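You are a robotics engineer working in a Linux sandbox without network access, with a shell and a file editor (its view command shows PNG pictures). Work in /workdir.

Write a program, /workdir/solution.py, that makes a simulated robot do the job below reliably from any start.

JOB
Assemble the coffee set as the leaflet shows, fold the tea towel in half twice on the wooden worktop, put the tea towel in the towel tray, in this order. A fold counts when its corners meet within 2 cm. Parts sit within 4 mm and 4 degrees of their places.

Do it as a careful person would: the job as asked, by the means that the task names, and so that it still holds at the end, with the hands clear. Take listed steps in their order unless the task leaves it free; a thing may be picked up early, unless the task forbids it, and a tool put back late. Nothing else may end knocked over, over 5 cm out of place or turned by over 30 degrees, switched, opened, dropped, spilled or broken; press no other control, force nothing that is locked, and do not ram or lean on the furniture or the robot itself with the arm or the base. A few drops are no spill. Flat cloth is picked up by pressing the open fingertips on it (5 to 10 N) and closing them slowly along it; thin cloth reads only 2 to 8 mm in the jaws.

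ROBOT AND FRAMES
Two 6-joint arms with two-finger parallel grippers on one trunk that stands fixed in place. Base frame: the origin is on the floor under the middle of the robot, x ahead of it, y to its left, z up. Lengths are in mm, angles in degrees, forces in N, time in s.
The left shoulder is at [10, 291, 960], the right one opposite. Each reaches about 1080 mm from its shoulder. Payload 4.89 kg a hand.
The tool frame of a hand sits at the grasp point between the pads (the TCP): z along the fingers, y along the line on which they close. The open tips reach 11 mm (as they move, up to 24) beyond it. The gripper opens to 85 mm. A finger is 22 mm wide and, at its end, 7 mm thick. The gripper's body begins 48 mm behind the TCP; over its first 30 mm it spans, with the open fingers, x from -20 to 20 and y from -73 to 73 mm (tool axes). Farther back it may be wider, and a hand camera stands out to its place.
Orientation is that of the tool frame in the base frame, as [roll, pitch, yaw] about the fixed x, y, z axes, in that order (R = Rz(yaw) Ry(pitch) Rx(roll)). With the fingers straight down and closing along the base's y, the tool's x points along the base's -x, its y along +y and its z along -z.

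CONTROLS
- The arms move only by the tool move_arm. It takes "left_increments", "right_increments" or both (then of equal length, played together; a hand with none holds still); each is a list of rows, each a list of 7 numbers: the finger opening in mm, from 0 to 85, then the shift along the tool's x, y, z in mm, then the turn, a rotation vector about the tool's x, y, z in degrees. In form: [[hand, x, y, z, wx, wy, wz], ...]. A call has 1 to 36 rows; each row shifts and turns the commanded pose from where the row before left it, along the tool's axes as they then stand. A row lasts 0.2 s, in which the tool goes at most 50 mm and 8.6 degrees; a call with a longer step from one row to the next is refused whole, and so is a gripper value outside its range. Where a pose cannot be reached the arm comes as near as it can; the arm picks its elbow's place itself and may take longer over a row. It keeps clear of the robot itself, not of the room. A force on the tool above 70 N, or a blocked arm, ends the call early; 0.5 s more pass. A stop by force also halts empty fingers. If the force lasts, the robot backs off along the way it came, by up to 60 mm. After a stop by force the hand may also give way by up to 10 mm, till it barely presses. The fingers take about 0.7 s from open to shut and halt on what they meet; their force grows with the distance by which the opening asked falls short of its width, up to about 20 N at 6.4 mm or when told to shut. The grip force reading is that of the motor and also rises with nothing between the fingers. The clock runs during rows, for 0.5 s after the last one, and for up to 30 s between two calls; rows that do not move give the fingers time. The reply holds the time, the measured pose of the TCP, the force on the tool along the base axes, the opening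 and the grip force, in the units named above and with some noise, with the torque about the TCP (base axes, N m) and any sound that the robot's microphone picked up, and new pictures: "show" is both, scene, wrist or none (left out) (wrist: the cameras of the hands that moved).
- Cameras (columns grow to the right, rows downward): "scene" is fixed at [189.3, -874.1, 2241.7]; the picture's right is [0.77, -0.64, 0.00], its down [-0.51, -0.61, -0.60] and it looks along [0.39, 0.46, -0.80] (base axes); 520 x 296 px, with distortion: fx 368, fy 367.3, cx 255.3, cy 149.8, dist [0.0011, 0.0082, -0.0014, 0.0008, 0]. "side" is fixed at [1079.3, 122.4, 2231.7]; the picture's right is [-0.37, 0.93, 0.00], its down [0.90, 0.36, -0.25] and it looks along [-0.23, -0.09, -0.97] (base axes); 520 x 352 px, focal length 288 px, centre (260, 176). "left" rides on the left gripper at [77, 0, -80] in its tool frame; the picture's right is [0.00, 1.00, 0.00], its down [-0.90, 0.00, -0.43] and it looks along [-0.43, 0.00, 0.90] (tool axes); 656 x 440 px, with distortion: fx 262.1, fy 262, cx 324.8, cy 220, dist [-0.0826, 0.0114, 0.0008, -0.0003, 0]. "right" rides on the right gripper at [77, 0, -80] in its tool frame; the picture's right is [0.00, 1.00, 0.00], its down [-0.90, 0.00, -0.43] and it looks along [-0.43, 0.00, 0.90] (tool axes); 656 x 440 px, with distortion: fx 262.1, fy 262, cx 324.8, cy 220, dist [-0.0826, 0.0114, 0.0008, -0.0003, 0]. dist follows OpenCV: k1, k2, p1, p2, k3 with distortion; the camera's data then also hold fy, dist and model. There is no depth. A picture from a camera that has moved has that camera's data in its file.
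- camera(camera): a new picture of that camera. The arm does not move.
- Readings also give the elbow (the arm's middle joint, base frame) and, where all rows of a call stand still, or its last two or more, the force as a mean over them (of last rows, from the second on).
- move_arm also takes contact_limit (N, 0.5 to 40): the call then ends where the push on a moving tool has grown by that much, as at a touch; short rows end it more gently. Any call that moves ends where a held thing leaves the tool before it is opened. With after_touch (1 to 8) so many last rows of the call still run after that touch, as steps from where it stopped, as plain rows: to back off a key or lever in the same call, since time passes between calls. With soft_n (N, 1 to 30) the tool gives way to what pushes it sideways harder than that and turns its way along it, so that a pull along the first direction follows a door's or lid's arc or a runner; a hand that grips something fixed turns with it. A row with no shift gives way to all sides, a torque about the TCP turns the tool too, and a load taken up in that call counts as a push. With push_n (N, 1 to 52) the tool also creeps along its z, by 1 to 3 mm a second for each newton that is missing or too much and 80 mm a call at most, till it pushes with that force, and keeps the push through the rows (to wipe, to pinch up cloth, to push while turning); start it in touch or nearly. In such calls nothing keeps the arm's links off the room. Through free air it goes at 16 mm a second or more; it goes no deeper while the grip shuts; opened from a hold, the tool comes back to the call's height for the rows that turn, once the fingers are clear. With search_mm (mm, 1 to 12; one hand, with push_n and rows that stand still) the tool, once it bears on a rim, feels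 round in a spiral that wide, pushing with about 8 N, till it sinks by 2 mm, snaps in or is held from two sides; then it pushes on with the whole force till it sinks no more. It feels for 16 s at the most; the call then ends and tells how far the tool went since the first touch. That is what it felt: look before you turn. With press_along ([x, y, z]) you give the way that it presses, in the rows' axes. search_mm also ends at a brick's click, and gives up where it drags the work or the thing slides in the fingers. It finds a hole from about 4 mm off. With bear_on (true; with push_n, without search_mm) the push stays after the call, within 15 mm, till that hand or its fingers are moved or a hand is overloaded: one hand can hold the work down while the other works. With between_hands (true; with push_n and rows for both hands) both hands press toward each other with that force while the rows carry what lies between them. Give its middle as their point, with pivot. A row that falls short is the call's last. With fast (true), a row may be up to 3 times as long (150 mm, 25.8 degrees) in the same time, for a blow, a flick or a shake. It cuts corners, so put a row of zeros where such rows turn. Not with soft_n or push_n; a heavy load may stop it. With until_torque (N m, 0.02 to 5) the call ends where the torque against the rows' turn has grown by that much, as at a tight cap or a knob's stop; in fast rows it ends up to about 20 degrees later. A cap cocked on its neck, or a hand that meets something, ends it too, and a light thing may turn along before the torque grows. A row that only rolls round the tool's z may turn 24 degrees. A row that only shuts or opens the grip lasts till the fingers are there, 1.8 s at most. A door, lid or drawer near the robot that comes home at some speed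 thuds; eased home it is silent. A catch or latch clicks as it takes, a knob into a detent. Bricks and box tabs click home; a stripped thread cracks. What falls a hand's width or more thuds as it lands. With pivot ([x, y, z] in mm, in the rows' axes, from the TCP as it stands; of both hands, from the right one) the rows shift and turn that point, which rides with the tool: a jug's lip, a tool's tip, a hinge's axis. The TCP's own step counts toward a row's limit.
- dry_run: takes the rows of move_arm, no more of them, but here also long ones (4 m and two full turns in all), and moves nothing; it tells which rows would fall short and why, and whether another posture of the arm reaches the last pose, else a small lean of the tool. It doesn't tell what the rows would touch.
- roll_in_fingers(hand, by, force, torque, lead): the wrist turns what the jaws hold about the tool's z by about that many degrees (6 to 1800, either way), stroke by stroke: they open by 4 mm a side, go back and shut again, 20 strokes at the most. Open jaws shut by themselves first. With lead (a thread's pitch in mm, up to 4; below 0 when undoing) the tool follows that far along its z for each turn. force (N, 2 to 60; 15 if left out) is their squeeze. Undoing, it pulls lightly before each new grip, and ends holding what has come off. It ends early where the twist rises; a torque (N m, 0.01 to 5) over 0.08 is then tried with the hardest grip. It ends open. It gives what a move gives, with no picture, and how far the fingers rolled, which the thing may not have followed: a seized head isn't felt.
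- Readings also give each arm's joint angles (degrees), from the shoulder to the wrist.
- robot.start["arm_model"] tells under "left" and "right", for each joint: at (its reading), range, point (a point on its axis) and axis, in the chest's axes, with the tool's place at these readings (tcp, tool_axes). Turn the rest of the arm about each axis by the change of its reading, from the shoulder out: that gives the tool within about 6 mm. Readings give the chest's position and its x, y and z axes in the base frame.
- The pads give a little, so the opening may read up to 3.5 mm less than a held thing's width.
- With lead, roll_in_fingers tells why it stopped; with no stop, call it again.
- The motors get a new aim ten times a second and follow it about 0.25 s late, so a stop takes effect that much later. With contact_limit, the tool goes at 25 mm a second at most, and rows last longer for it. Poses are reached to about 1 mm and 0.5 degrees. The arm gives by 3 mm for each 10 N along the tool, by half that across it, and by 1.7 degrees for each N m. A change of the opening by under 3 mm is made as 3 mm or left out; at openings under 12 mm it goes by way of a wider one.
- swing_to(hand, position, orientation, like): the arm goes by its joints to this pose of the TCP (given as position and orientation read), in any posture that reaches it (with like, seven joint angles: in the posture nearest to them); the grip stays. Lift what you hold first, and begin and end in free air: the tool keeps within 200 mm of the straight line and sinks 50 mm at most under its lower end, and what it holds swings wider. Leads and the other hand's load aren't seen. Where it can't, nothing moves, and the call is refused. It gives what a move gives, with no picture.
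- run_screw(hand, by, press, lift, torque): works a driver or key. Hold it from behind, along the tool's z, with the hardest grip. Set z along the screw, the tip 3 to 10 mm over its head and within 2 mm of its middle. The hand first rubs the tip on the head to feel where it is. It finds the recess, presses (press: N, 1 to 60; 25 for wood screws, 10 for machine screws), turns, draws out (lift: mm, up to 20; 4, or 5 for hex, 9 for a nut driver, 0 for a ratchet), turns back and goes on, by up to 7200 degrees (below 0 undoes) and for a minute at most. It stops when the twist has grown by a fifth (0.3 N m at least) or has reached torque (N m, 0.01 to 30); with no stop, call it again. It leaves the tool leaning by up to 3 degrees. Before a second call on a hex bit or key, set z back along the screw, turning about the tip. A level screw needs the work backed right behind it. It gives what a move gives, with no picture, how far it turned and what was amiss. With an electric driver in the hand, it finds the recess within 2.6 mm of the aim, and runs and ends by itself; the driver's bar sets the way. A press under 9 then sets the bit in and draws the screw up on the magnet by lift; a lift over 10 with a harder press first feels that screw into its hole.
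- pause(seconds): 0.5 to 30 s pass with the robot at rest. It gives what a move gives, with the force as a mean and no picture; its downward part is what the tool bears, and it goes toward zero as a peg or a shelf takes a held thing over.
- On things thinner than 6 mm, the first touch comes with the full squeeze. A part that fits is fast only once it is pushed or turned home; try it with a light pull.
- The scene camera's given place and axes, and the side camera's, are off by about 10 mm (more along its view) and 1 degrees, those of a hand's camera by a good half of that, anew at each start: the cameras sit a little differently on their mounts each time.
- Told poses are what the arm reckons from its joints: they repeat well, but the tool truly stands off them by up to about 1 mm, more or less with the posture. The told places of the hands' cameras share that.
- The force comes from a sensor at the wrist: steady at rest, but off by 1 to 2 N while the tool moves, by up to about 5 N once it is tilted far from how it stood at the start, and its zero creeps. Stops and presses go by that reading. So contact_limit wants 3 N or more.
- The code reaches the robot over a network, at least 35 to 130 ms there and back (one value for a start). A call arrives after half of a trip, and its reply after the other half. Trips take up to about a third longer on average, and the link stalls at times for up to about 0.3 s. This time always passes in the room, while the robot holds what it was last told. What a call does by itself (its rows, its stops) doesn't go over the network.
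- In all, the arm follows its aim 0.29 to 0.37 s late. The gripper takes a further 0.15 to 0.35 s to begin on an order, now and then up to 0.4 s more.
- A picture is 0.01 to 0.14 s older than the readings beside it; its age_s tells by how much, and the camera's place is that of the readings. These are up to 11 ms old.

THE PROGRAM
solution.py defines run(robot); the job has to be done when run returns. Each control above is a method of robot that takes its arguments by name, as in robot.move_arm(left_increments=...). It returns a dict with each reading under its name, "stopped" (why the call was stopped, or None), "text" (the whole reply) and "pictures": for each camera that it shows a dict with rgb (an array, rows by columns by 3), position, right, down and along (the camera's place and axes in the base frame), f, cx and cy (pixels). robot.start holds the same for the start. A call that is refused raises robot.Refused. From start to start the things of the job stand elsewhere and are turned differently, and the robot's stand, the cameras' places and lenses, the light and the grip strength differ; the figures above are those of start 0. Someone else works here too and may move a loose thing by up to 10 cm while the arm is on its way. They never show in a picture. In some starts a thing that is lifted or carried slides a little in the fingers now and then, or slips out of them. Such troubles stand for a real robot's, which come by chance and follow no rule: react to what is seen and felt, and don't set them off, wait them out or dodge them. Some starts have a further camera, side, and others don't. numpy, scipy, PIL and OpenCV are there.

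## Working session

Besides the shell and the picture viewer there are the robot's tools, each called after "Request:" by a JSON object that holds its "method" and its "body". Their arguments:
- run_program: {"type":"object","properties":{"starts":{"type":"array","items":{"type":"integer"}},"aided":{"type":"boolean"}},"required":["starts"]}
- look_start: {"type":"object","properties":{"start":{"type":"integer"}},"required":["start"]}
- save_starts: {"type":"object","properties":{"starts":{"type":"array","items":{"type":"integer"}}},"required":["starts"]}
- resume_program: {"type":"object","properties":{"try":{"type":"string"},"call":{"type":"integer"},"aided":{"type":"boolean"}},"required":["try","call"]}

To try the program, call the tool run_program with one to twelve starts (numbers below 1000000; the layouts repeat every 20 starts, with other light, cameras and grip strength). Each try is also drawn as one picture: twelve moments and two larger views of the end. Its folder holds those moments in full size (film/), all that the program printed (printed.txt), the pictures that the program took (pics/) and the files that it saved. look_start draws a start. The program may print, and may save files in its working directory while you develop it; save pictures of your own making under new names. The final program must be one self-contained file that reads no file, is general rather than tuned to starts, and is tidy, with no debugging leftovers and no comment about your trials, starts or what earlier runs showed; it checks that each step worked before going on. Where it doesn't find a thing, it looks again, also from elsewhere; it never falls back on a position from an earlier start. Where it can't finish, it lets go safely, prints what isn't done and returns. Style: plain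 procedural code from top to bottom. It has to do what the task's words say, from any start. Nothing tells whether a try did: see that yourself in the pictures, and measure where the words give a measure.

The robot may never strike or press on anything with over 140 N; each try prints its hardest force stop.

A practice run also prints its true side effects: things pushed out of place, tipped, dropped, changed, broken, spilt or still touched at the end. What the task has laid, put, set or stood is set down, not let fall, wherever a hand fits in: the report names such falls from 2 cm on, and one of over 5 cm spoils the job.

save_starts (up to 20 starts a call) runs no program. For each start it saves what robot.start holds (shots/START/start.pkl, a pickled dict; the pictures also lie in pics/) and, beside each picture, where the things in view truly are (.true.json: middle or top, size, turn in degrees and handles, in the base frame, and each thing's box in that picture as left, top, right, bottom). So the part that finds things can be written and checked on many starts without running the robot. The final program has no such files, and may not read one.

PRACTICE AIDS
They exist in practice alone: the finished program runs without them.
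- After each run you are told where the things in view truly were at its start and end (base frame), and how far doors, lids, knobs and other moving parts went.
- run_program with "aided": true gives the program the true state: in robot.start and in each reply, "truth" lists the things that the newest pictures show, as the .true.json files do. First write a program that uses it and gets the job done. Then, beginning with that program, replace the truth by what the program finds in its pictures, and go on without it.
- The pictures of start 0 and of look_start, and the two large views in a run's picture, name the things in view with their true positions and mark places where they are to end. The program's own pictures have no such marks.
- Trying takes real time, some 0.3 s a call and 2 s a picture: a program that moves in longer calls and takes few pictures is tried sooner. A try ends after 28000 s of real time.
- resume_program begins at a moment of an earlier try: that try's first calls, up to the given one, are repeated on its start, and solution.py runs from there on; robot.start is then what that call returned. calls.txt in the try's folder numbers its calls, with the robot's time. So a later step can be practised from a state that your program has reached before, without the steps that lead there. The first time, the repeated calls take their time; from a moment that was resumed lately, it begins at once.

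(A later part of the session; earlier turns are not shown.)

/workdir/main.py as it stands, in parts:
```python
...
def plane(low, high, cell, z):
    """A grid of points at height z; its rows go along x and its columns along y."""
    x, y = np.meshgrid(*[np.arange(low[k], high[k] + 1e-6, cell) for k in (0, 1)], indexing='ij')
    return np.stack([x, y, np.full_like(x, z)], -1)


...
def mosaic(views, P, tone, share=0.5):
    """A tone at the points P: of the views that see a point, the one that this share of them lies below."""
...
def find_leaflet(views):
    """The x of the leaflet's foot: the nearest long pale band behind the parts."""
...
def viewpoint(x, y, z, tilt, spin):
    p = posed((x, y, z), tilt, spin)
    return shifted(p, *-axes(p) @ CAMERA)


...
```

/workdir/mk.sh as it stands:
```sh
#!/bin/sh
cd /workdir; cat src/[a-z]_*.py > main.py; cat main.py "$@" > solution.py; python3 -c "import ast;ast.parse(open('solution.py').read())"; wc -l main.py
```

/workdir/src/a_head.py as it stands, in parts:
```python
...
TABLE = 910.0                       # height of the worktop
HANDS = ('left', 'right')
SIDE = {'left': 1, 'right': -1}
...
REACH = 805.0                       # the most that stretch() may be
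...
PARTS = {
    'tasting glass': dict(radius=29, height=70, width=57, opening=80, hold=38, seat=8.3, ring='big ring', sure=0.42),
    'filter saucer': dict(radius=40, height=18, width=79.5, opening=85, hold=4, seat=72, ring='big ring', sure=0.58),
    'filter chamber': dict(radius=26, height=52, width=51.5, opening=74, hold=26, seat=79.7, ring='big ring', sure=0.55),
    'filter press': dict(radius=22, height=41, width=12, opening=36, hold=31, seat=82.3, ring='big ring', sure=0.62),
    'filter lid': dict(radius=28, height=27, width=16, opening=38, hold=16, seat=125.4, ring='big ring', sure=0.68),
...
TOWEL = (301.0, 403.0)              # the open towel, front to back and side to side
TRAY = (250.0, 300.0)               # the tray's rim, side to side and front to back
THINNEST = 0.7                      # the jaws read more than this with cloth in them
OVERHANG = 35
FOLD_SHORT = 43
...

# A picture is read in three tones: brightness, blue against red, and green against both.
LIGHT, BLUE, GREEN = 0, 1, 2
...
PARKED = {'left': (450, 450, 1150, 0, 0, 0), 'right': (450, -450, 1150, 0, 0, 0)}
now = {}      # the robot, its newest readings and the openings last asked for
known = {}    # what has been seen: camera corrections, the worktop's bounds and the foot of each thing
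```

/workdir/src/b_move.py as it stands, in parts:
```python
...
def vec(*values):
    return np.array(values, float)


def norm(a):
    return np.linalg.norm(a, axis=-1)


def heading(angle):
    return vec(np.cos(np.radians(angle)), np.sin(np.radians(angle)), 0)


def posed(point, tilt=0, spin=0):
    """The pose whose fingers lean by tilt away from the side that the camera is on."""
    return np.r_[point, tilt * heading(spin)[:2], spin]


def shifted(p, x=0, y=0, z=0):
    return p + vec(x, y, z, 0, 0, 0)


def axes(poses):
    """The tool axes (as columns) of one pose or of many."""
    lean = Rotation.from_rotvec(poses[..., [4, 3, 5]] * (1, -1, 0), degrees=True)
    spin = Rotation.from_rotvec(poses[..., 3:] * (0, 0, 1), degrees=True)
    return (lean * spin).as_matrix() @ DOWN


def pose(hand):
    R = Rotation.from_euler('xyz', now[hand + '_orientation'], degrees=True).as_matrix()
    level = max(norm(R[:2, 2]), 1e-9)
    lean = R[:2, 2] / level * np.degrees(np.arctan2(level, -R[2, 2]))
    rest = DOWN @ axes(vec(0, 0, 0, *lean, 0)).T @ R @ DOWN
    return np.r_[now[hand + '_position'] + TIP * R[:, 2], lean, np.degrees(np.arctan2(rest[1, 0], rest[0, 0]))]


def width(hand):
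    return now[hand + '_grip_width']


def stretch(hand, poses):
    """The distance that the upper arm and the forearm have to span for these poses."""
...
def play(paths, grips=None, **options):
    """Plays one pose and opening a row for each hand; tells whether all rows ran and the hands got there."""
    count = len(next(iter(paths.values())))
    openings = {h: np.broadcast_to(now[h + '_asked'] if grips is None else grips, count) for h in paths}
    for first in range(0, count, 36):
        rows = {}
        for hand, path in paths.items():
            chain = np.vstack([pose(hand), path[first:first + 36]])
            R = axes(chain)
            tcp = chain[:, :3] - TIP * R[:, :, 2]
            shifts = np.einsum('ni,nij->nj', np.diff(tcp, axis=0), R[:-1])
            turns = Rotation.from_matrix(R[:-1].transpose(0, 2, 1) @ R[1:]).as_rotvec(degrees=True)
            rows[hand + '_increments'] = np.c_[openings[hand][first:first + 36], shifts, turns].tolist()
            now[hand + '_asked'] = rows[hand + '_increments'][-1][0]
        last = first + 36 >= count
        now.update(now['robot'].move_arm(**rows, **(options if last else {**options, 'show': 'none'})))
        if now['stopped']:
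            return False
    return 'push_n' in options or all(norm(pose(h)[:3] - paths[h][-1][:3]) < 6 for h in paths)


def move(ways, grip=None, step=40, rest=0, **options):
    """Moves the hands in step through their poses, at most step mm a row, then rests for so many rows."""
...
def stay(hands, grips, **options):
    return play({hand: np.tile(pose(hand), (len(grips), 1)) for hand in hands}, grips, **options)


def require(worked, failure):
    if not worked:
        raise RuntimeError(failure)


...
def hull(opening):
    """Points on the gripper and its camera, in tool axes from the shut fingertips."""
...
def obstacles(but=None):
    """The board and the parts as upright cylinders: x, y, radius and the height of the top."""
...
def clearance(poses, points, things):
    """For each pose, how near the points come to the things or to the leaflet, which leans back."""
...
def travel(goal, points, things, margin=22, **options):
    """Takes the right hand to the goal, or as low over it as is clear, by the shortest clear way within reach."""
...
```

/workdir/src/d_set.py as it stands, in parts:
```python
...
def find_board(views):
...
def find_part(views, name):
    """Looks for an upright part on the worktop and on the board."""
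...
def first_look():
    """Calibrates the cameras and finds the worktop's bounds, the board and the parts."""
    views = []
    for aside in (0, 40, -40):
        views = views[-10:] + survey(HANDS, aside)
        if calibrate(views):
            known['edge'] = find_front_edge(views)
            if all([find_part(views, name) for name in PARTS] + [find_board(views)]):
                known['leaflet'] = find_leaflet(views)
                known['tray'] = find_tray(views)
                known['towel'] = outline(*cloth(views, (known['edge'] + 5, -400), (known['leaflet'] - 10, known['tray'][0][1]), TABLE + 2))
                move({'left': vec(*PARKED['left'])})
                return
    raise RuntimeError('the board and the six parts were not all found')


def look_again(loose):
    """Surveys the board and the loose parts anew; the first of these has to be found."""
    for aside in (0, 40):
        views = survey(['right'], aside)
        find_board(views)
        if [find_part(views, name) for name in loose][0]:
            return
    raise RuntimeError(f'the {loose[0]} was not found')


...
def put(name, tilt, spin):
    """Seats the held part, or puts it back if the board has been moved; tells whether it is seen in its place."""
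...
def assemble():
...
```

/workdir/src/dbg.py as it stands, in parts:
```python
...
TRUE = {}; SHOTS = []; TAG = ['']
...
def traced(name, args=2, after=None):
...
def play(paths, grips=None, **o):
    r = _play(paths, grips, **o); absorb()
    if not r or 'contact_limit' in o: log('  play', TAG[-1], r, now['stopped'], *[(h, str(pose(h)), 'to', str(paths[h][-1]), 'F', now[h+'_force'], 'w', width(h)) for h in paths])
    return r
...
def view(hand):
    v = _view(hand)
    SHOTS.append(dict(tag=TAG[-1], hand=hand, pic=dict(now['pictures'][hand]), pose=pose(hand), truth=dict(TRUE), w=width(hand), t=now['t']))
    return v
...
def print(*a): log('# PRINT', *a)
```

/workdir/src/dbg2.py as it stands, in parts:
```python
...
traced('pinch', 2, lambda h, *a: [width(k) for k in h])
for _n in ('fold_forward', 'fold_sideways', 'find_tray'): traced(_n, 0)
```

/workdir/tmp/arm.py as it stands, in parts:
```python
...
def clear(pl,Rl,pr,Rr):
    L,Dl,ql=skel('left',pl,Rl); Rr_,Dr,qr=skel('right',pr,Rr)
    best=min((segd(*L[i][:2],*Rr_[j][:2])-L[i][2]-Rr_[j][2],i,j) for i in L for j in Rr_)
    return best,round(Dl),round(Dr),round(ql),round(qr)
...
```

```bash
cd /workdir; cp -r src src_027; python3 - <<'E'
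import re
s=open('src/b_move.py').read()
s=s.replace("""        if now['stopped']:
            return False
    return 'push_n' in options or all(norm(pose(h)[:3] - paths[h][-1][:3]) < 6 for h in paths)
""","""        short = max(norm(pose(hand)[:3] - path[:first + 36][-1][:3]) for hand, path in paths.items())
        if now['stopped'] or short > (6 if last else 10) and 'push_n' not in options:
            return False
    return True
""")
open('src/b_move.py','w').write(s)

s=open('src/a_head.py').read()
a=s.index('OVERHANG = 35'); b=s.index('# A picture is read')
s=s[:a]+'''OVERHANG = 29                       # how far the near hem is drawn over the front edge
FOLD_SHORT = 43
CREASE_IN = 6
SIDE_OVER = 14
FOLD_LEAN = 35
FOLD_BIAS = -2
SPINE_DEPTH = 24
HEM_OPEN = 50
HEM_IN = -3
SKEW = -2
DOWN_WAY = [(-130, 130), (-40, 130), (50, 80), (95, 22)]

'''+s[b:]
open('src/a_head.py','w').write(s)
E
cat > src/e_towel.py <<'E'
# ---------------------------------------------------------------- finding the tea towel and the tray

def outline(views, low, high, z):
    """The corners of the largest pale or red-striped patch in an area: near right, far right, far left, near left."""
    P = plane(low, high, 1, z)
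    light, blue, green = (np.nan_to_num(mosaic(views, P, tone, 0)) for tone in (LIGHT, BLUE, GREEN))
    pale = (blue > 0.19) & (green < 0.12) & ((light > -0.15) | (P[..., 0] > known['edge'] + 4))
    mask = ndimage.binary_closing(np.pad(pale | (green < -0.09), 9, 'edge'), np.ones((9, 1)))
    points = P[largest(ndimage.binary_opening(mask, np.ones((5, 5)))[9:-9, 9:-9])]
    corners = []
    for way in ((-1, -1, 0), (1, -1, 0), (1, 1, 0), (-1, 1, 0)):
        tip = points[(points @ way).argmax()]
        dx, dy, _ = ((tip - points) * way).T
        depths = [((across < 19.5) & (np.abs(along - 17.5) < 10)).sum() / 20 for across, along in ((dx, dy), (dy, dx))]
        corners.append(tip + way * (vec(*depths, 0) - 19.5))
    return np.array(corners)


def largest(mask):
    patches = ndimage.label(mask)[0]
    return patches == np.bincount(patches[mask], minlength=1).argmax()


def has_size(corners, depth, length, margin):
    return np.abs(norm(np.roll(corners, -1, 0) - corners) - (depth, length, depth, length)).max() < margin


def depths(corners):
    """How far the far corners lie from the hem that overhangs the front edge."""
    return corners[1:3, 0] - known['edge'] + OVERHANG


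def see_towel(middle, z):
    """Holds both cameras over the towel, which shows its full length, and returns the corners of its outline."""
    x, y = min(middle[0] - TOWEL[0] / 2, 680), middle[1]
    for back, height in ((0, 310), (40, 350), (-20, 270)):
        goals = {hand: viewpoint(max(x, known['edge']) - back, y + 160 * SIDE[hand], TABLE + height, 0, 0) for hand in HANDS}
        move({hand: [shifted(pose(hand), z=max(TABLE + 100 - pose(hand)[2], 0)), goals[hand]] for hand in HANDS},
             grip=85, rest=2, show='wrist')
        corners = outline([view(hand) for hand in HANDS], (known['edge'] - 45, y - 330), (known['leaflet'] - 10, y + 330), TABLE + z)
        if np.abs(norm(corners[[2, 3]] - corners[[1, 0]]) - TOWEL[1]).max() < 22:
            return corners
        y = np.clip(corners[:, 1].mean(), y - 60, y + 60)
    raise RuntimeError('the tea towel was not found lying flat')


def look_down(point, height):
    """The left camera's view of a point on the worktop from about this height."""
    p = viewpoint(point[0] - height / 4, point[1], TABLE + height, 0, 0)
    while stretch('left', p) > REACH:
        p[0] -= 5
    move({'left': p}, grip=85, rest=2, show='wrist')
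    return view('left')


def see_stack(middle):
    """Returns the corners of the outline of the twice folded towel, which lies about this middle."""
    for height in (290, 340, 250):
        corners = outline([look_down(middle, height)], middle - 190, middle + 190, TABLE + 8)
        if has_size(corners, TOWEL[0] / 2 - 10, TOWEL[1] / 2 - 5, 40):
            return corners
        middle = corners.mean(0)
    raise RuntimeError('the tea towel was not found folded twice')


def find_tray(views):
    """Looks for the green tray and notes the middle of its rim and its turn."""
    P = plane((known['edge'] - 60, 0), (known['edge'] + 600, 900), 2, TABLE + 30)
    green = ndimage.binary_opening(np.nan_to_num(mosaic(views, P, GREEN, 0.25)) > 0.16, np.ones((9, 9)))
    middle, size, turn = cv2.minAreaRect(np.float32(P[largest(green)][:, :2]))
    found = norm(np.sort(size) - TRAY) < 30
    if found:
        known['tray'], known['tray turn'] = vec(*middle, TABLE), (turn + 45) % 90 - 45
    return found


def see_tray():
    for x, y, height in ((0, 0, 360), (-40, -70, 390), (-40, 70, 390)):
        if find_tray([look_down(known['tray'] + (x, y, 0), height)]):
            return
    raise RuntimeError('the towel tray was not found')


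# ---------------------------------------------------------------- handling the tea towel

def press(hands, opening, force):
    for _ in range(4):
        stay(hands, [opening] * 4, push_n=force)
        if all(now[hand + '_force'][2] > force - 3 for hand in hands):
            break


def pinch(hands, opening, anchor=(0, 0, 0)):
    """Presses the open fingertips on the cloth and closes them along it; the finger toward anchor stays put."""
    press(hands, opening, 8)
    grips = np.r_[np.linspace(opening, 0, 7)[1:], 0, 0, 0, 0]
    paths = {}
    for hand in hands:
        p = pose(hand)
        paths[hand] = np.array([shifted(p, *vec(*anchor) * (opening - grip) / 2 + axes(p)[:, 0] * 0.15 * (-1) ** k)
                                for k, grip in enumerate(grips)])
    play(paths, grips, push_n=8)
    return has_cloth(hands)


def has_cloth(hands):
    return all(width(hand) > THINNEST for hand in hands)


def carry(paths):
    """Carries the cloth along the paths; where a hand loses it on the first half, takes it back."""
    if play(paths) and has_cloth(paths):
        return True
    row = norm(paths['left'][:, :3] - pose('left')[:3]).argmin()
    late = row > len(paths['left']) / 2
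    move({hand: path[row:] if late else path[row::-1] for hand, path in paths.items()}, step=20)
    return late


def raise_hands(hands, height):
    move({hand: shifted(pose(hand), z=height) for hand in hands}, step=20)


def leaning(hand, point, spin, toward):
    """The pose of the fingertips at a point, leaning toward that side (+1 is left) as far as reach and room need."""
    for lean in range(0, 36, 2):
        p = vec(*point, 0, toward * lean, spin) + vec(0, 0, 11 * np.sin(np.radians(lean)), 0, 0, 0)
        if stretch(hand, shifted(p, z=30)) < REACH - 5 and clearance(p[None], hull(36), obstacles())[0] > 12:
            break
    return p


def slide_to_edge(corners):
    """Slides the open towel by its near corners till that hem hangs over the front edge, clear of the board."""
    right = min(max(-110, known['big ring'][1] + 130, known['small ring'][1] + 80), corners[0, 1])
    across = np.cross((0, 0, 1), corners[2] - corners[1]) * TOWEL[0] / norm(corners[2] - corners[1])
    near = {'right': corners[1] + across, 'left': corners[2] + across}
    spots = {hand: posed(near[hand] + (30, -30 * SIDE[hand], 2), 0, 90 * SIDE[hand]) for hand in HANDS}
    move({hand: [shifted(spots[hand], z=170), spots[hand]] for hand in HANDS}, grip=0, step=30)
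    press(HANDS, 0, 6)
    move({hand: shifted(pose(hand), known['edge'] - OVERHANG - near[hand][0], right - near['right'][1]) for hand in HANDS},
         step=12, push_n=6)
    raise_hands(HANDS, 70)
    return see_towel(vec(0, right + TOWEL[1] / 2), 2)


def fold_forward(corners):
    """Brings the far hem to the near one with both hands."""
    far = {'right': corners[1], 'left': corners[2]}
    along = (corners[2] - corners[1]) / norm(corners[2] - corners[1])
    across = np.cross((0, 0, 1), along) * (TOWEL[0] - FOLD_SHORT)
    grips = {hand: leaning(hand, (*far[hand][:2] - (2.5, 16 * SIDE[hand]), TABLE + 1), 90 * SIDE[hand], -SIDE[hand])
             for hand in HANDS}
    move({hand: [shifted(grips[hand], -40, 0, 50), shifted(grips[hand], z=3)] for hand in HANDS}, grip=36, step=25)
    s = np.linspace(0.04, 0.98, 22)[:, None]
    arc = np.c_[(across + FOLD_BIAS * along) * (1 - np.cos(np.pi * s)) / 2 + (7 + 105 * np.sin(np.pi * s)) * (0, 0, 1),
                FOLD_LEAN * s * (1, 0, 0)]
    upright = np.maximum(2 * s - 1, 0) * (0, 0, 0, 1, 1, 0)
    over = pinch(HANDS, 36) and carry({hand: grips[hand] * (1 - upright) + arc for hand in HANDS})
    stay(HANDS, [20 if over else 36])
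    move({hand: [shifted(pose(hand), -25 * over, 0, 15), shifted(pose(hand), -60, 0, 100)] for hand in HANDS}, step=12)
    return see_towel(vec(0, corners[:, 1].mean()), 7 if over else 2)


def take_hems(hand, hem):
    """Closes the level fingers on the hems that overhang at this pose."""
    move({hand: shifted(hem, *-45 * axes(hem)[:, 2])}, grip=HEM_OPEN)
    move({hand: hem}, step=10, contact_limit=6)
    stay([hand], [46, 34, 22, 12, 0, 0, 0])
    return has_cloth([hand])


def take_crease(crease):
    for _ in range(2):
        move({'left': [shifted(crease, z=26), shifted(crease, z=4)]}, grip=30, step=15)
        if pinch(['left'], 30, anchor=(-1, 0, 0)):
            return True
        crease = shifted(crease, -4)
    return False


def fold_sideways(corners, skew):
    """Brings the left end to the right one: the right hand takes both hems where they overhang, the left the crease."""
    left, right = corners[3, 1], corners[0, 1]
    hem = vec(known['edge'] + HEM_IN, left - 14, TABLE + 3, 72, 0, 90)
    while stretch('right', hem) > REACH and hem[4] < 30:
        hem[3:] = np.r_[72 * heading(hem[4] * 0.8 + 2)[:2], 90 + hem[4] * 0.8 + 2]
    crease = vec(corners[2, 0] - CREASE_IN, corners[2, 1] - 13, TABLE + 1, 0, 0, -90)
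    move({'left': [shifted(pose('left'), y=60), shifted(crease, z=106)],
          'right': [vec(known['edge'] - 70, left - 300, TABLE + 150, 30, 0, -20), shifted(hem, -70, -150, 90)]}, grip=46)
    over = take_hems('right', hem) and take_crease(crease)
    if over:
        start = {'right': pose('right'), 'left': np.r_[pose('left')[:2], crease[2:]]}
        goal = {hand: (p[0] + skew, right + left - p[1] - SIDE_OVER) for hand, p in start.items()}
        end = {'right': vec(*goal['right'], TABLE + 22, hem[3], -hem[4], -hem[5]),
               'left': leaning('left', (*goal['left'], TABLE + 14), 90, -1)}
        s = np.linspace(0.02, 1, 34)[:, None]
        way = (1 - np.cos(np.pi * s)) / 4 + s / 2
        lift = np.interp(way, (0, 0.03, 0.25, 0.5, 0.75, 0.9, 1), (0, 14, 85, 125, 75, 24, 0)) * vec(0, 0, 1, 0, 0, 0)
        over = carry({hand: start[hand] + (end[hand] - start[hand]) * np.c_[way, way, way, s, s, s] + lift for hand in HANDS})
    stay(['left'], [26])
    raise_hands(['left'], 110)
    stay(['right'], [18])
    move({'right': shifted(pose('right'), -50)}, step=8)
    move({'right': [vec(known['edge'] - 125, -250, TABLE + 120, 30, 0, 0), vec(*PARKED['right'])]})
    return over


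def push_stack(corners, x):
    """Slides the folded towel under the open fingertips till its near side lies at this x."""
    middle = corners.mean(0)
    p = posed((*middle[:2], TABLE + 8))
    move({'left': [shifted(p, z=70), p]}, grip=70, step=25)
    press(['left'], 70, 5)
    shift = x - corners[[0, 3], 0].mean()
    move({'left': shifted(pose('left'), shift)}, step=6, push_n=5)
    raise_hands(['left'], 80)
    return middle + (shift, 0, 0)


def fold_towel():
    """Folds the towel in half twice at the front edge and slides it back on to the worktop; returns its middle."""
    corners = see_towel(known['towel'], 2)
    require(has_size(corners, *TOWEL, 20), 'the tea towel does not lie open')
    for _ in range(3):
        corners = slide_to_edge(corners)
        if depths(corners).max() < TOWEL[0] + 7:
            break
    else:
        raise RuntimeError('the tea towel could not be slid to the edge')
    skew = corners[1, 0] - corners[2, 0]
    for _ in range(3):
        corners = fold_forward(corners)
        if depths(corners).min() < TOWEL[0] - 40:
            break
    require(np.abs(depths(corners) - TOWEL[0] / 2).max() < 20, 'the first fold did not come out')
    for attempt in range(3):
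        if attempt:
            corners = see_towel(corners.mean(0), 7)
        if fold_sideways(corners, skew + SKEW):
            return push_stack(see_stack(vec(known['edge'] + 60, corners[0, 1] + TOWEL[1] / 4, TABLE)), known['edge'] + 50)
    raise RuntimeError('the second fold was not made')


def lay_in_tray(corners):
    """Pinches the folded towel at its spine, lifts it and lays it down across the tray; returns about where it lies."""
    middle, turn = known['tray'], known['tray turn']
    spine = (corners[2] + corners[3]) / 2
    p = vec(spine[0], spine[1] - SPINE_DEPTH / 2 + 7, TABLE + 1, 0, 0, 0)
    move({'left': [shifted(p, z=76), shifted(p, z=6)]}, grip=SPINE_DEPTH + 14, step=25)
    lies = corners.mean(0)
    if pinch(['left'], SPINE_DEPTH + 14, anchor=(0, -1, 0)):
        start = posed((*pose('left')[:2], TABLE))
        lies = middle + np.clip((start[:3] - middle) @ heading(turn), -35, 35) * heading(turn)
        down = [posed(lies + y * heading(turn + 90) + (0, 0, z), 0, turn) for y, z in DOWN_WAY]
        if not move({'left': [shifted(start, z=30), shifted(start, z=130)] + down}, step=14):
            lies = pose('left')[:3] - (0, 80, 0)
    stay(['left'], [24])
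    raise_hands(['left'], 120)
    return lies


def is_in_tray(corners):
    turn = known['tray turn']
    return (np.abs((corners - known['tray']) @ np.c_[heading(turn + 90), heading(turn)]) < vec(*TRAY) / 2 + 3).all()


def put_towel_away(middle):
    for attempt in range(4):
        see_tray()
        corners = see_stack(middle)
        if is_in_tray(corners):
            return
        require(attempt < 3, 'the tea towel could not be laid in the tray')
        middle = lay_in_tray(corners)


E
cat > src/z_run.py <<'E'
# ---------------------------------------------------------------- the job

def release():
    """Lowers what a hand still holds till it touches, lets it go and draws both hands back."""
    for hand in HANDS:
        if THINNEST < width(hand) and now[hand + '_asked'] < width(hand) - 0.5:
            move({hand: np.r_[pose(hand)[:2], TABLE + 4, pose(hand)[3:]]}, step=5, contact_limit=4)
            stay([hand], [min(width(hand) + 14, 85)])
    move({hand: shifted(pose(hand), z=max(TABLE + 180 - pose(hand)[2], 0)) for hand in HANDS}, step=15)


def run(robot):
    now.clear()
    now.update(robot.start, robot=robot, left_asked=85, right_asked=85)
    known.clear()
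    known.update(left=np.zeros(6), right=np.zeros(6))
    left_to_do = ['assemble the coffee set', 'fold the tea towel', 'put the tea towel in the tray']
    try:
        first_look()
        assemble()
        left_to_do.pop(0)
        travel(vec(known['edge'], -300, TABLE + 200, 0, 0, 0), hull(85), obstacles())
        middle = fold_towel()
        left_to_do.pop(0)
        put_towel_away(middle)
    except (RuntimeError, robot.Refused) as failure:
        print(f'Not done: {", ".join(left_to_do)} ({failure}).')
        release()
    move({hand: vec(*PARKED[hand]) for hand in HANDS})
E
python3 - <<'E'
s=open('/workdir/src/d_set.py').read()
old=s[s.index("            if all([find_part(views, name) for name in PARTS] + [find_board(views)]):"):s.index("def look_again")]
new='''            if all([find_part(views, name) for name in PARTS] + [find_board(views), find_tray(views)]):
                known['leaflet'] = find_leaflet(views)
                known['towel'] = outline(views, (known['edge'] + 5, -400), (known['leaflet'] - 10, known['tray'][1]), TABLE).mean(0)
                move({'left': vec(*PARKED['left'])})
                return
    raise RuntimeError('the board, the six parts and the tray were not all found')


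'''
open('/workdir/src/d_set.py','w').write(s.replace(old,new))
s=open('/workdir/src/dbg2.py').read()
s=s.replace("for _n in ('fold_forward', 'fold_sideways', 'find_tray'): traced(_n, 0)","for _n in ('fold_sideways', 'carry', 'is_in_tray'): traced(_n, 0)\ntraced('see_tray', 0, lambda: (str(known['tray']), '%.1f' % known['tray turn'], TRUE.get('towel tray', {}).get('centre'), TRUE.get('towel tray', {}).get('yaw')))")
open('/workdir/src/dbg2.py','w').write(s)
E
./mk.sh src/dbg.py src/dbg2.py
```

```text
951 main.py
```

```bash
cd /workdir; python3 - <<'E'
s=open('/workdir/src/e_towel.py').read()
a=s.index("def is_in_tray(corners):")
s=s[:a]+'''def is_in_tray(middle):
    """Whether the tray's green shows before and behind the folded towel at all four corners."""
    beside = see_stack(middle) + np.outer((-1, 1, 1, -1), (20, 0, 0))
    return (mosaic([view('left')], beside[None], GREEN) > 0.12).all()


def put_towel_away(middle):
    for _ in range(3):
        see_tray()
        middle = lay_in_tray(see_stack(middle))
        if is_in_tray(middle):
            return
    raise RuntimeError('the tea towel could not be laid in the tray')


'''
open('/workdir/src/e_towel.py','w').write(s)
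E
./mk.sh src/dbg.py src/dbg2.py; python3 -m pyflakes main.py 2>&1 | head
```

```text
951 main.py
python3.13: No module named pyflakes
```

Request:
{"method": "run_program", "body": {"starts": [245,255,253,257,259,249,251,248,252,241], "aided": true}}

```text
start 245: the program ran to its end; ended at 159 s after 71 calls; force stops 0; side effects: none; picture: runs/028_start245/film.png
truly, at the start (base frame, mm): serving board middle [729.0, -168.0, 916.0], turned 91.0 degrees; tasting glass middle [831.0, -256.0, 945.0], turned -168.0 degrees; filter saucer middle [742.0, -406.0, 919.0], turned 61.0 degrees; filter chamber middle [880.0, -356.0, 936.0], turned 9.0 degrees; filter press middle [879.0, -472.0, 930.0], turned 14.0 degrees; filter lid middle [631.0, -369.0, 923.0], turned -136.0 degrees; milk pot middle [641.0, -143.0, 932.0], turned 74.0 degrees; tea towel middle [870.0, 151.0, 911.0], its own corners [[712.0, -54.0, 911.0], [1013.0, -57.0, 911.0], [1022.0, 346.0, 911.0], [721.0, 348.0, 911.0]], 100% lying open; wooden worktop top [890.0, 41.0, 910.0], turned -90.0 degrees; towel tray top [758.0, 507.0, 914.0], turned -96.0 degrees
truly, at the end (base frame, mm): serving board middle [729.0, -168.0, 916.0], turned 91.0 degrees; tasting glass middle [729.0, -201.0, 953.0], turned -168.0 degrees; filter saucer middle [729.0, -202.0, 991.0], turned 62.0 degrees; filter chamber middle [729.0, -202.0, 1015.0], turned 10.0 degrees; filter press middle [729.0, -201.0, 1013.0], turned 16.0 degrees; filter lid middle [730.0, -202.0, 1049.0], turned -137.0 degrees; milk pot middle [728.0, -123.0, 940.0], turned 5.0 degrees; tea towel middle [870.0, 151.0, 911.0], its own corners [[712.0, -54.0, 911.0], [1013.0, -57.0, 911.0], [1022.0, 346.0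, 911.0], [721.0, 348.0, 911.0]], 100% lying open; wooden worktop top [890.0, 41.0, 910.0], turned -90.0 degrees; towel tray top [758.0, 507.0, 914.0], turned -96.0 degrees; towel tray middle [758.0, 507.0, 925.0], turned -96.0 degrees
truly, parts that move: top sink unit drawer slides from 0 (shut) to 475 (open) mm: 0 at the start, 0 to 0 on the way, 0 at the end; second sink unit drawer slides from 0 (shut) to 475 (open) mm: 0 at the start, 0 to 0 on the way, 0 at the end

start 255: the program ran to its end; ended at 157 s after 71 calls; force stops 0; side effects: none; picture: runs/028_start255/film.png
truly, at the start (base frame, mm): serving board middle [884.0, -240.0, 916.0], turned 105.0 degrees; tasting glass middle [661.0, -336.0, 945.0], turned 40.0 degrees; filter saucer middle [879.0, -547.0, 919.0], turned -64.0 degrees; filter chamber middle [902.0, -427.0, 936.0], turned -100.0 degrees; filter press middle [779.0, -416.0, 930.0], turned -161.0 degrees; filter lid middle [757.0, -214.0, 923.0], turned 54.0 degrees; milk pot middle [671.0, -425.0, 932.0], turned 17.0 degrees; tea towel middle [870.0, 101.0, 911.0], its own corners [[712.0, -104.0, 911.0], [1013.0, -107.0, 911.0], [1022.0, 296.0, 911.0], [721.0, 298.0, 911.0]], 100% lying open; wooden worktop top [890.0, -9.0, 910.0], turned -90.0 degrees; towel tray top [777.0, 450.0, 914.0], turned -93.0 degrees
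truly, at the end (base frame, mm): serving board middle [884.0, -240.0, 916.0], turned 105.0 degrees; tasting glass middle [893.0, -273.0, 953.0], turned 40.0 degrees; filter saucer middle [892.0, -272.0, 991.0], turned -63.0 degrees; filter chamber middle [892.0, -273.0, 1015.0], turned -100.0 degrees; filter press middle [893.0, -274.0, 1013.0], turned -166.0 degrees; filter lid middle [893.0, -273.0, 1049.0], turned 54.0 degrees; milk pot middle [872.0, -195.0, 940.0], turned -35.0 degrees; tea towel middle [870.0, 101.0, 911.0], its own corners [[712.0, -104.0, 911.0], [1013.0, -107.0, 911.0], [1022.0, 296.0, 911.0], [721.0, 298.0, 911.0]], 100% lying open; wooden worktop top [890.0, -9.0, 910.0], turned -90.0 degrees; towel tray top [777.0, 450.0, 914.0], turned -93.0 degrees; towel tray middle [777.0, 450.0, 925.0], turned -93.0 degrees
truly, parts that move: top sink unit drawer slides from 0 (shut) to 475 (open) mm: 0 at the start, 0 to 0 on the way, 0 at the end; second sink unit drawer slides from 0 (shut) to 475 (open) mm: 0 at the start, 0 to 0 on the way, 0 at the end

start 253: the program ran to its end; ended at 194 s after 83 calls; force stops 0; side effects: none; picture: runs/028_start253/film.png
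truly, at the start (base frame, mm): serving board middle [799.0, -251.0, 916.0], turned -87.0 degrees; tasting glass middle [903.0, -361.0, 945.0], turned 119.0 degrees; filter saucer middle [790.0, -469.0, 919.0], turned 114.0 degrees; filter chamber middle [778.0, -105.0, 936.0], turned 106.0 degrees; filter press middle [686.0, -384.0, 931.0], turned -167.0 degrees; filter lid middle [679.0, -490.0, 924.0], turned -160.0 degrees; milk pot middle [647.0, -221.0, 932.0], turned 127.0 degrees; tea towel middle [870.0, 151.0, 911.0], its own corners [[712.0, -54.0, 911.0], [1013.0, -57.0, 911.0], [1022.0, 346.0, 911.0], [721.0, 348.0, 911.0]], 100% lying open; wooden worktop top [890.0, 41.0, 910.0], turned -90.0 degrees; towel tray top [814.0, 500.0, 914.0], turned -87.0 degrees
truly, at the end (base frame, mm): serving board middle [799.0, -251.0, 916.0], turned -87.0 degrees; tasting glass middle [797.0, -219.0, 953.0], turned 119.0 degrees; filter saucer middle [797.0, -219.0, 991.0], turned 114.0 degrees; filter chamber middle [797.0, -218.0, 1015.0], turned 150.0 degrees; filter press middle [797.0, -218.0, 1013.0], turned -168.0 degrees; filter lid middle [797.0, -218.0, 1049.0], turned -160.0 degrees; milk pot middle [801.0, -298.0, 940.0], turned -152.0 degrees; tea towel middle [870.0, 151.0, 911.0], its own corners [[712.0, -54.0, 911.0], [1013.0, -57.0, 911.0], [1022.0, 346.0, 911.0], [721.0, 348.0, 911.0]], 100% lying open; wooden worktop top [890.0, 41.0, 910.0], turned -90.0 degrees; towel tray top [814.0, 500.0, 914.0], turned -87.0 degrees; towel tray middle [814.0, 500.0, 925.0], turned -87.0 degrees
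truly, parts that move: top sink unit drawer slides from 0 (shut) to 475 (open) mm: 0 at the start, 0 to 0 on the way, 0 at the end; second sink unit drawer slides from 0 (shut) to 475 (open) mm: 0 at the start, 0 to 0 on the way, 0 at the end

start 257: the program ran to its end; ended at 176 s after 72 calls; force stops 0; side effects: none; picture: runs/028_start257/film.png
truly, at the start (base frame, mm): serving board middle [713.0, -225.0, 916.0], turned 112.0 degrees; tasting glass middle [886.0, -93.0, 945.0], turned -61.0 degrees; filter saucer middle [901.0, -411.0, 919.0], turned 68.0 degrees; filter chamber middle [842.0, -212.0, 936.0], turned -152.0 degrees; filter press middle [685.0, -405.0, 931.0], turned 130.0 degrees; filter lid middle [778.0, -366.0, 923.0], turned -103.0 degrees; milk pot middle [779.0, -64.0, 932.0], turned -175.0 degrees; tea towel middle [874.0, 191.0, 911.0], its own corners [[723.0, -19.0, 911.0], [1024.0, -11.0, 911.0], [1019.0, 391.0, 911.0], [717.0, 384.0, 911.0]], 100% lying open; wooden worktop top [890.0, 91.0, 910.0], turned -90.0 degrees; towel tray top [765.0, 560.0, 914.0], turned -92.0 degrees
truly, at the end (base frame, mm): serving board middle [713.0, -225.0, 916.0], turned 112.0 degrees; tasting glass middle [726.0, -254.0, 953.0], turned -72.0 degrees; filter saucer middle [726.0, -253.0, 991.0], turned 68.0 degrees; filter chamber middle [726.0, -253.0, 1015.0], turned -152.0 degrees; filter press middle [726.0, -252.0, 1013.0], turned 130.0 degrees; filter lid middle [778.0, -366.0, 923.0], turned -103.0 degrees; milk pot middle [779.0, -64.0, 932.0], turned -175.0 degrees; tea towel middle [874.0, 191.0, 911.0], its own corners [[723.0, -19.0, 911.0], [1024.0, -11.0, 911.0], [1019.0, 391.0, 911.0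], [717.0, 384.0, 911.0]], 100% lying open; wooden worktop top [890.0, 91.0, 910.0], turned -90.0 degrees; towel tray top [765.0, 560.0, 914.0], turned -92.0 degrees; towel tray middle [765.0, 560.0, 925.0], turned -92.0 degrees
truly, parts that move: top sink unit drawer slides from 0 (shut) to 475 (open) mm: 0 at the start, 0 to 0 on the way, 0 at the end; second sink unit drawer slides from 0 (shut) to 475 (open) mm: 0 at the start, 0 to 0 on the way, 0 at the end

start 259: the program ran to its end; ended at 160 s after 71 calls; force stops 0; side effects: none; picture: runs/028_start259/film.png
truly, at the start (base frame, mm): serving board middle [785.0, -225.0, 916.0], turned -90.0 degrees; tasting glass middle [671.0, -168.0, 945.0], turned 29.0 degrees; filter saucer middle [747.0, -374.0, 919.0], turned 93.0 degrees; filter chamber middle [635.0, -273.0, 936.0], turned 112.0 degrees; filter press middle [911.0, -156.0, 930.0], turned 97.0 degrees; filter lid middle [894.0, -321.0, 923.0], turned -162.0 degrees; milk pot middle [837.0, -81.0, 932.0], turned -76.0 degrees; tea towel middle [910.0, 237.0, 911.0], its own corners [[749.0, 34.0, 911.0], [1050.0, 28.0, 911.0], [1064.0, 430.0, 911.0], [763.0, 437.0, 911.0]], 100% lying open; wooden worktop top [890.0, 141.0, 910.0], turned -90.0 degrees; towel tray top [797.0, 598.0, 914.0], turned -93.0 degrees
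truly, at the end (base frame, mm): serving board middle [785.0, -225.0, 916.0], turned -90.0 degrees; tasting glass middle [785.0, -194.0, 953.0], turned 29.0 degrees; filter saucer middle [785.0, -194.0, 991.0], turned 72.0 degrees; filter chamber middle [785.0, -194.0, 1015.0], turned 111.0 degrees; filter press middle [784.0, -193.0, 1013.0], turned 126.0 degrees; filter lid middle [785.0, -194.0, 1049.0], turned -162.0 degrees; milk pot middle [785.0, -272.0, 940.0], turned 4.0 degrees; tea towel middle [910.0, 237.0, 911.0], its own corners [[749.0, 34.0, 911.0], [1050.0, 28.0, 911.0], [1064.0, 430.0, 911.0], [763.0, 437.0, 911.0]], 100% lying open; wooden worktop top [890.0, 141.0, 910.0], turned -90.0 degrees; towel tray top [797.0, 598.0, 914.0], turned -93.0 degrees
truly, parts that move: top sink unit drawer slides from 0 (shut) to 475 (open) mm: 0 at the start, 0 to 0 on the way, 0 at the end; second sink unit drawer slides from 0 (shut) to 475 (open) mm: 0 at the start, 0 to 0 on the way, 0 at the end

start 249: the program ran to its end; ended at 152 s after 71 calls; force stops 0; side effects: none; picture: runs/028_start249/film.png
truly, at the start (base frame, mm): serving board middle [855.0, -398.0, 916.0], turned 175.0 degrees; tasting glass middle [760.0, -509.0, 945.0], turned -176.0 degrees; filter saucer middle [895.0, -539.0, 919.0], turned -87.0 degrees; filter chamber middle [901.0, -257.0, 936.0], turned 9.0 degrees; filter press middle [717.0, -391.0, 930.0], turned 162.0 degrees; filter lid middle [714.0, -83.0, 923.0], turned -3.0 degrees; milk pot middle [715.0, -301.0, 932.0], turned 67.0 degrees; tea towel middle [920.0, 101.0, 911.0], its own corners [[762.0, -104.0, 911.0], [1063.0, -107.0, 911.0], [1072.0, 296.0, 911.0], [771.0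, 298.0, 911.0]], 100% lying open; wooden worktop top [940.0, -9.0, 910.0], turned -90.0 degrees; towel tray top [811.0, 447.0, 914.0], turned -91.0 degrees
truly, at the end (base frame, mm): serving board middle [855.0, -398.0, 916.0], turned 175.0 degrees; tasting glass middle [889.0, -402.0, 953.0], turned -175.0 degrees; filter saucer middle [889.0, -402.0, 991.0], turned -88.0 degrees; filter chamber middle [888.0, -402.0, 1015.0], turned 6.0 degrees; filter press middle [888.0, -401.0, 1013.0], turned 162.0 degrees; filter lid middle [888.0, -402.0, 1049.0], turned -3.0 degrees; milk pot middle [810.0, -394.0, 940.0], turned 67.0 degrees; tea towel middle [920.0, 101.0, 911.0], its own corners [[762.0, -104.0, 911.0], [1063.0, -107.0, 911.0], [1072.0, 296.0, 911.0], [771.0, 298.0, 911.0]], 100% lying open; wooden worktop top [940.0, -9.0, 910.0], turned -90.0 degrees; towel tray top [811.0, 447.0, 914.0], turned -91.0 degrees; towel tray middle [811.0, 447.0, 925.0], turned -91.0 degrees
truly, parts that move: top sink unit drawer slides from 0 (shut) to 475 (open) mm: 0 at the start, 0 to 0 on the way, 0 at the end; second sink unit drawer slides from 0 (shut) to 475 (open) mm: 0 at the start, 0 to 0 on the way, 0 at the end

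start 251: the program ran to its end; ended at 161 s after 71 calls; force stops 0; side effects: none; picture: runs/028_start251/film.png
truly, at the start (base frame, mm): serving board middle [774.0, -339.0, 916.0], turned 169.0 degrees; tasting glass middle [921.0, -200.0, 945.0], turned 66.0 degrees; filter saucer middle [703.0, -496.0, 919.0], turned -11.0 degrees; filter chamber middle [835.0, -170.0, 936.0], turned -16.0 degrees; filter press middle [745.0, -215.0, 931.0], turned 178.0 degrees; filter lid middle [911.0, -497.0, 923.0], turned -114.0 degrees; milk pot middle [920.0, -386.0, 932.0], turned 10.0 degrees; tea towel middle [920.0, 101.0, 911.0], its own corners [[762.0, -104.0, 911.0], [1063.0, -107.0, 911.0], [1072.0, 296.0, 911.0], [771.0, 298.0, 911.0]], 100% lying open; wooden worktop top [940.0, -9.0, 910.0], turned -90.0 degrees; towel tray top [885.0, 462.0, 914.0], turned -90.0 degrees
truly, at the end (base frame, mm): serving board middle [774.0, -339.0, 916.0], turned 169.0 degrees; tasting glass middle [807.0, -346.0, 953.0], turned 66.0 degrees; filter saucer middle [807.0, -346.0, 991.0], turned -11.0 degrees; filter chamber middle [806.0, -346.0, 1015.0], turned -16.0 degrees; filter press middle [805.0, -347.0, 1013.0], turned 178.0 degrees; filter lid middle [806.0, -347.0, 1049.0], turned -114.0 degrees; milk pot middle [728.0, -331.0, 940.0], turned -17.0 degrees; tea towel middle [920.0, 101.0, 911.0], its own corners [[762.0, -104.0, 911.0], [1063.0, -107.0, 911.0], [1072.0, 296.0, 911.0], [771.0, 298.0, 911.0]], 100% lying open; wooden worktop top [940.0, -9.0, 910.0], turned -90.0 degrees; towel tray top [885.0, 462.0, 914.0], turned -90.0 degrees
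truly, parts that move: top sink unit drawer slides from 0 (shut) to 475 (open) mm: 0 at the start, 0 to 0 on the way, 0 at the end; second sink unit drawer slides from 0 (shut) to 475 (open) mm: 0 at the start, 0 to 0 on the way, 0 at the end

start 248: the program ran to its end; ended at 155 s after 71 calls; force stops 0; side effects: none; picture: runs/028_start248/film.png
truly, at the start (base frame, mm): serving board middle [720.0, -336.0, 916.0], turned -104.0 degrees; tasting glass middle [823.0, -106.0, 945.0], turned -80.0 degrees; filter saucer middle [891.0, -313.0, 919.0], turned 146.0 degrees; filter chamber middle [715.0, -121.0, 936.0], turned -63.0 degrees; filter press middle [844.0, -462.0, 930.0], turned 3.0 degrees; filter lid middle [711.0, -478.0, 924.0], turned -116.0 degrees; milk pot middle [610.0, -330.0, 932.0], turned 122.0 degrees; tea towel middle [866.0, 135.0, 911.0], its own corners [[708.0, -71.0, 911.0], [1009.0, -71.0, 915.0], [1017.0, 331.0, 911.0], [716.0, 332.0, 911.0]], 100% lying open; wooden worktop top [890.0, 41.0, 910.0], turned -90.0 degrees; towel tray top [751.0, 505.0, 914.0], turned -90.0 degrees
truly, at the end (base frame, mm): serving board middle [720.0, -336.0, 916.0], turned -104.0 degrees; tasting glass middle [728.0, -305.0, 953.0], turned -80.0 degrees; filter saucer middle [728.0, -304.0, 991.0], turned 146.0 degrees; filter chamber middle [728.0, -304.0, 1015.0], turned -62.0 degrees; filter press middle [728.0, -303.0, 1013.0], turned 5.0 degrees; filter lid middle [729.0, -303.0, 1049.0], turned -118.0 degrees; milk pot middle [709.0, -382.0, 940.0], turned -178.0 degrees; tea towel middle [866.0, 135.0, 911.0], its own corners [[708.0, -71.0, 911.0], [1009.0, -71.0, 915.0], [1017.0, 331.0, 911.0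], [716.0, 332.0, 911.0]], 100% lying open; wooden worktop top [890.0, 41.0, 910.0], turned -90.0 degrees; towel tray top [751.0, 505.0, 914.0], turned -90.0 degrees; towel tray middle [751.0, 505.0, 925.0], turned -90.0 degrees
truly, parts that move: top sink unit drawer slides from 0 (shut) to 475 (open) mm: 0 at the start, 0 to 0 on the way, 0 at the end; second sink unit drawer slides from 0 (shut) to 475 (open) mm: 0 at the start, 0 to 0 on the way, 0 at the end

start 252: the program ran to its end; ended at 154 s after 71 calls; force stops 0; side effects: none; picture: runs/028_start252/film.png
truly, at the start (base frame, mm): serving board middle [812.0, -280.0, 916.0], turned 22.0 degrees; tasting glass middle [778.0, -41.0, 945.0], turned 89.0 degrees; filter saucer middle [865.0, -449.0, 919.0], turned -113.0 degrees; filter chamber middle [740.0, -156.0, 936.0], turned -129.0 degrees; filter press middle [654.0, -181.0, 930.0], turned 64.0 degrees; filter lid middle [668.0, -410.0, 923.0], turned -143.0 degrees; milk pot middle [867.0, -163.0, 932.0], turned -107.0 degrees; tea towel middle [870.0, 201.0, 911.0], its own corners [[712.0, -4.0, 911.0], [1013.0, -7.0, 911.0], [1022.0, 396.0, 911.0], [721.0, 398.0, 911.0]], 100% lying open; wooden worktop top [890.0, 91.0, 910.0], turned -90.0 degrees; towel tray top [817.0, 559.0, 914.0], turned -90.0 degrees
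truly, at the end (base frame, mm): serving board middle [812.0, -280.0, 916.0], turned 22.0 degrees; tasting glass middle [781.0, -291.0, 953.0], turned 88.0 degrees; filter saucer middle [780.0, -291.0, 991.0], turned -112.0 degrees; filter chamber middle [780.0, -292.0, 1015.0], turned -129.0 degrees; filter press middle [779.0, -291.0, 1013.0], turned 64.0 degrees; filter lid middle [780.0, -292.0, 1049.0], turned -143.0 degrees; milk pot middle [853.0, -263.0, 940.0], turned 115.0 degrees; tea towel middle [870.0, 201.0, 911.0], its own corners [[712.0, -4.0, 911.0], [1013.0, -7.0, 911.0], [1022.0, 396.0, 911.0], [721.0, 398.0, 911.0]], 100% lying open; wooden worktop top [890.0, 91.0, 910.0], turned -90.0 degrees; towel tray top [817.0, 559.0, 914.0], turned -90.0 degrees
truly, parts that move: top sink unit drawer slides from 0 (shut) to 475 (open) mm: 0 at the start, 0 to 0 on the way, 0 at the end; second sink unit drawer slides from 0 (shut) to 475 (open) mm: 0 at the start, 0 to 0 on the way, 0 at the end

start 241: the program ran to its end; ended at 339 s after 136 calls; force stops 0; side effects: none; picture: runs/028_start241/film.png
truly, at the start (base frame, mm): serving board middle [823.0, -336.0, 916.0], turned -90.0 degrees; tasting glass middle [685.0, -167.0, 945.0], turned 176.0 degrees; filter saucer middle [814.0, -481.0, 919.0], turned 101.0 degrees; filter chamber middle [874.0, -136.0, 936.0], turned -98.0 degrees; filter press middle [677.0, -425.0, 931.0], turned 18.0 degrees; filter lid middle [600.0, -231.0, 923.0], turned 169.0 degrees; milk pot middle [695.0, -351.0, 932.0], turned -22.0 degrees; tea towel middle [806.0, 114.0, 911.0], its own corners [[650.0, -93.0, 911.0], [952.0, -92.0, 911.0], [955.0, 311.0, 911.0], [654.0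, 310.0, 911.0]], 100% lying open; wooden worktop top [890.0, 41.0, 910.0], turned -90.0 degrees; towel tray top [769.0, 494.0, 914.0], turned -91.0 degrees
truly, at the end (base frame, mm): serving board middle [823.0, -336.0, 916.0], turned -90.0 degrees; tasting glass middle [824.0, -302.0, 953.0], turned 176.0 degrees; filter saucer middle [824.0, -301.0, 991.0], turned 60.0 degrees; filter chamber middle [824.0, -301.0, 1015.0], turned -98.0 degrees; filter press middle [824.0, -300.0, 1013.0], turned 17.0 degrees; filter lid middle [824.0, -301.0, 1049.0], turned 168.0 degrees; milk pot middle [822.0, -381.0, 940.0], turned 50.0 degrees; tea towel middle [733.0, 475.0, 920.0], its own corners [[650.0, 381.0, 915.0], [659.0, 384.0, 926.0], [652.0, 388.0, 927.0], [657.0, 402.0, 933.0]], 23% lying open; wooden worktop top [890.0, 41.0, 910.0], turned -90.0 degrees; towel tray top [776.0, 432.0, 914.0], turned -90.0 degrees; towel tray middle [776.0, 432.0, 925.0], turned -90.0 degrees
truly, parts that move: top sink unit drawer slides from 0 (shut) to 475 (open) mm: 0 at the start, 0 to 0 on the way, 0 at the end; second sink unit drawer slides from 0 (shut) to 475 (open) mm: 0 at the start, 0 to 0 on the way, 0 at the end; third sink unit drawer slides from 0 (shut) to 475 (open) mm: 0 at the start, 0 to 0 on the way, 0 at the end
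```

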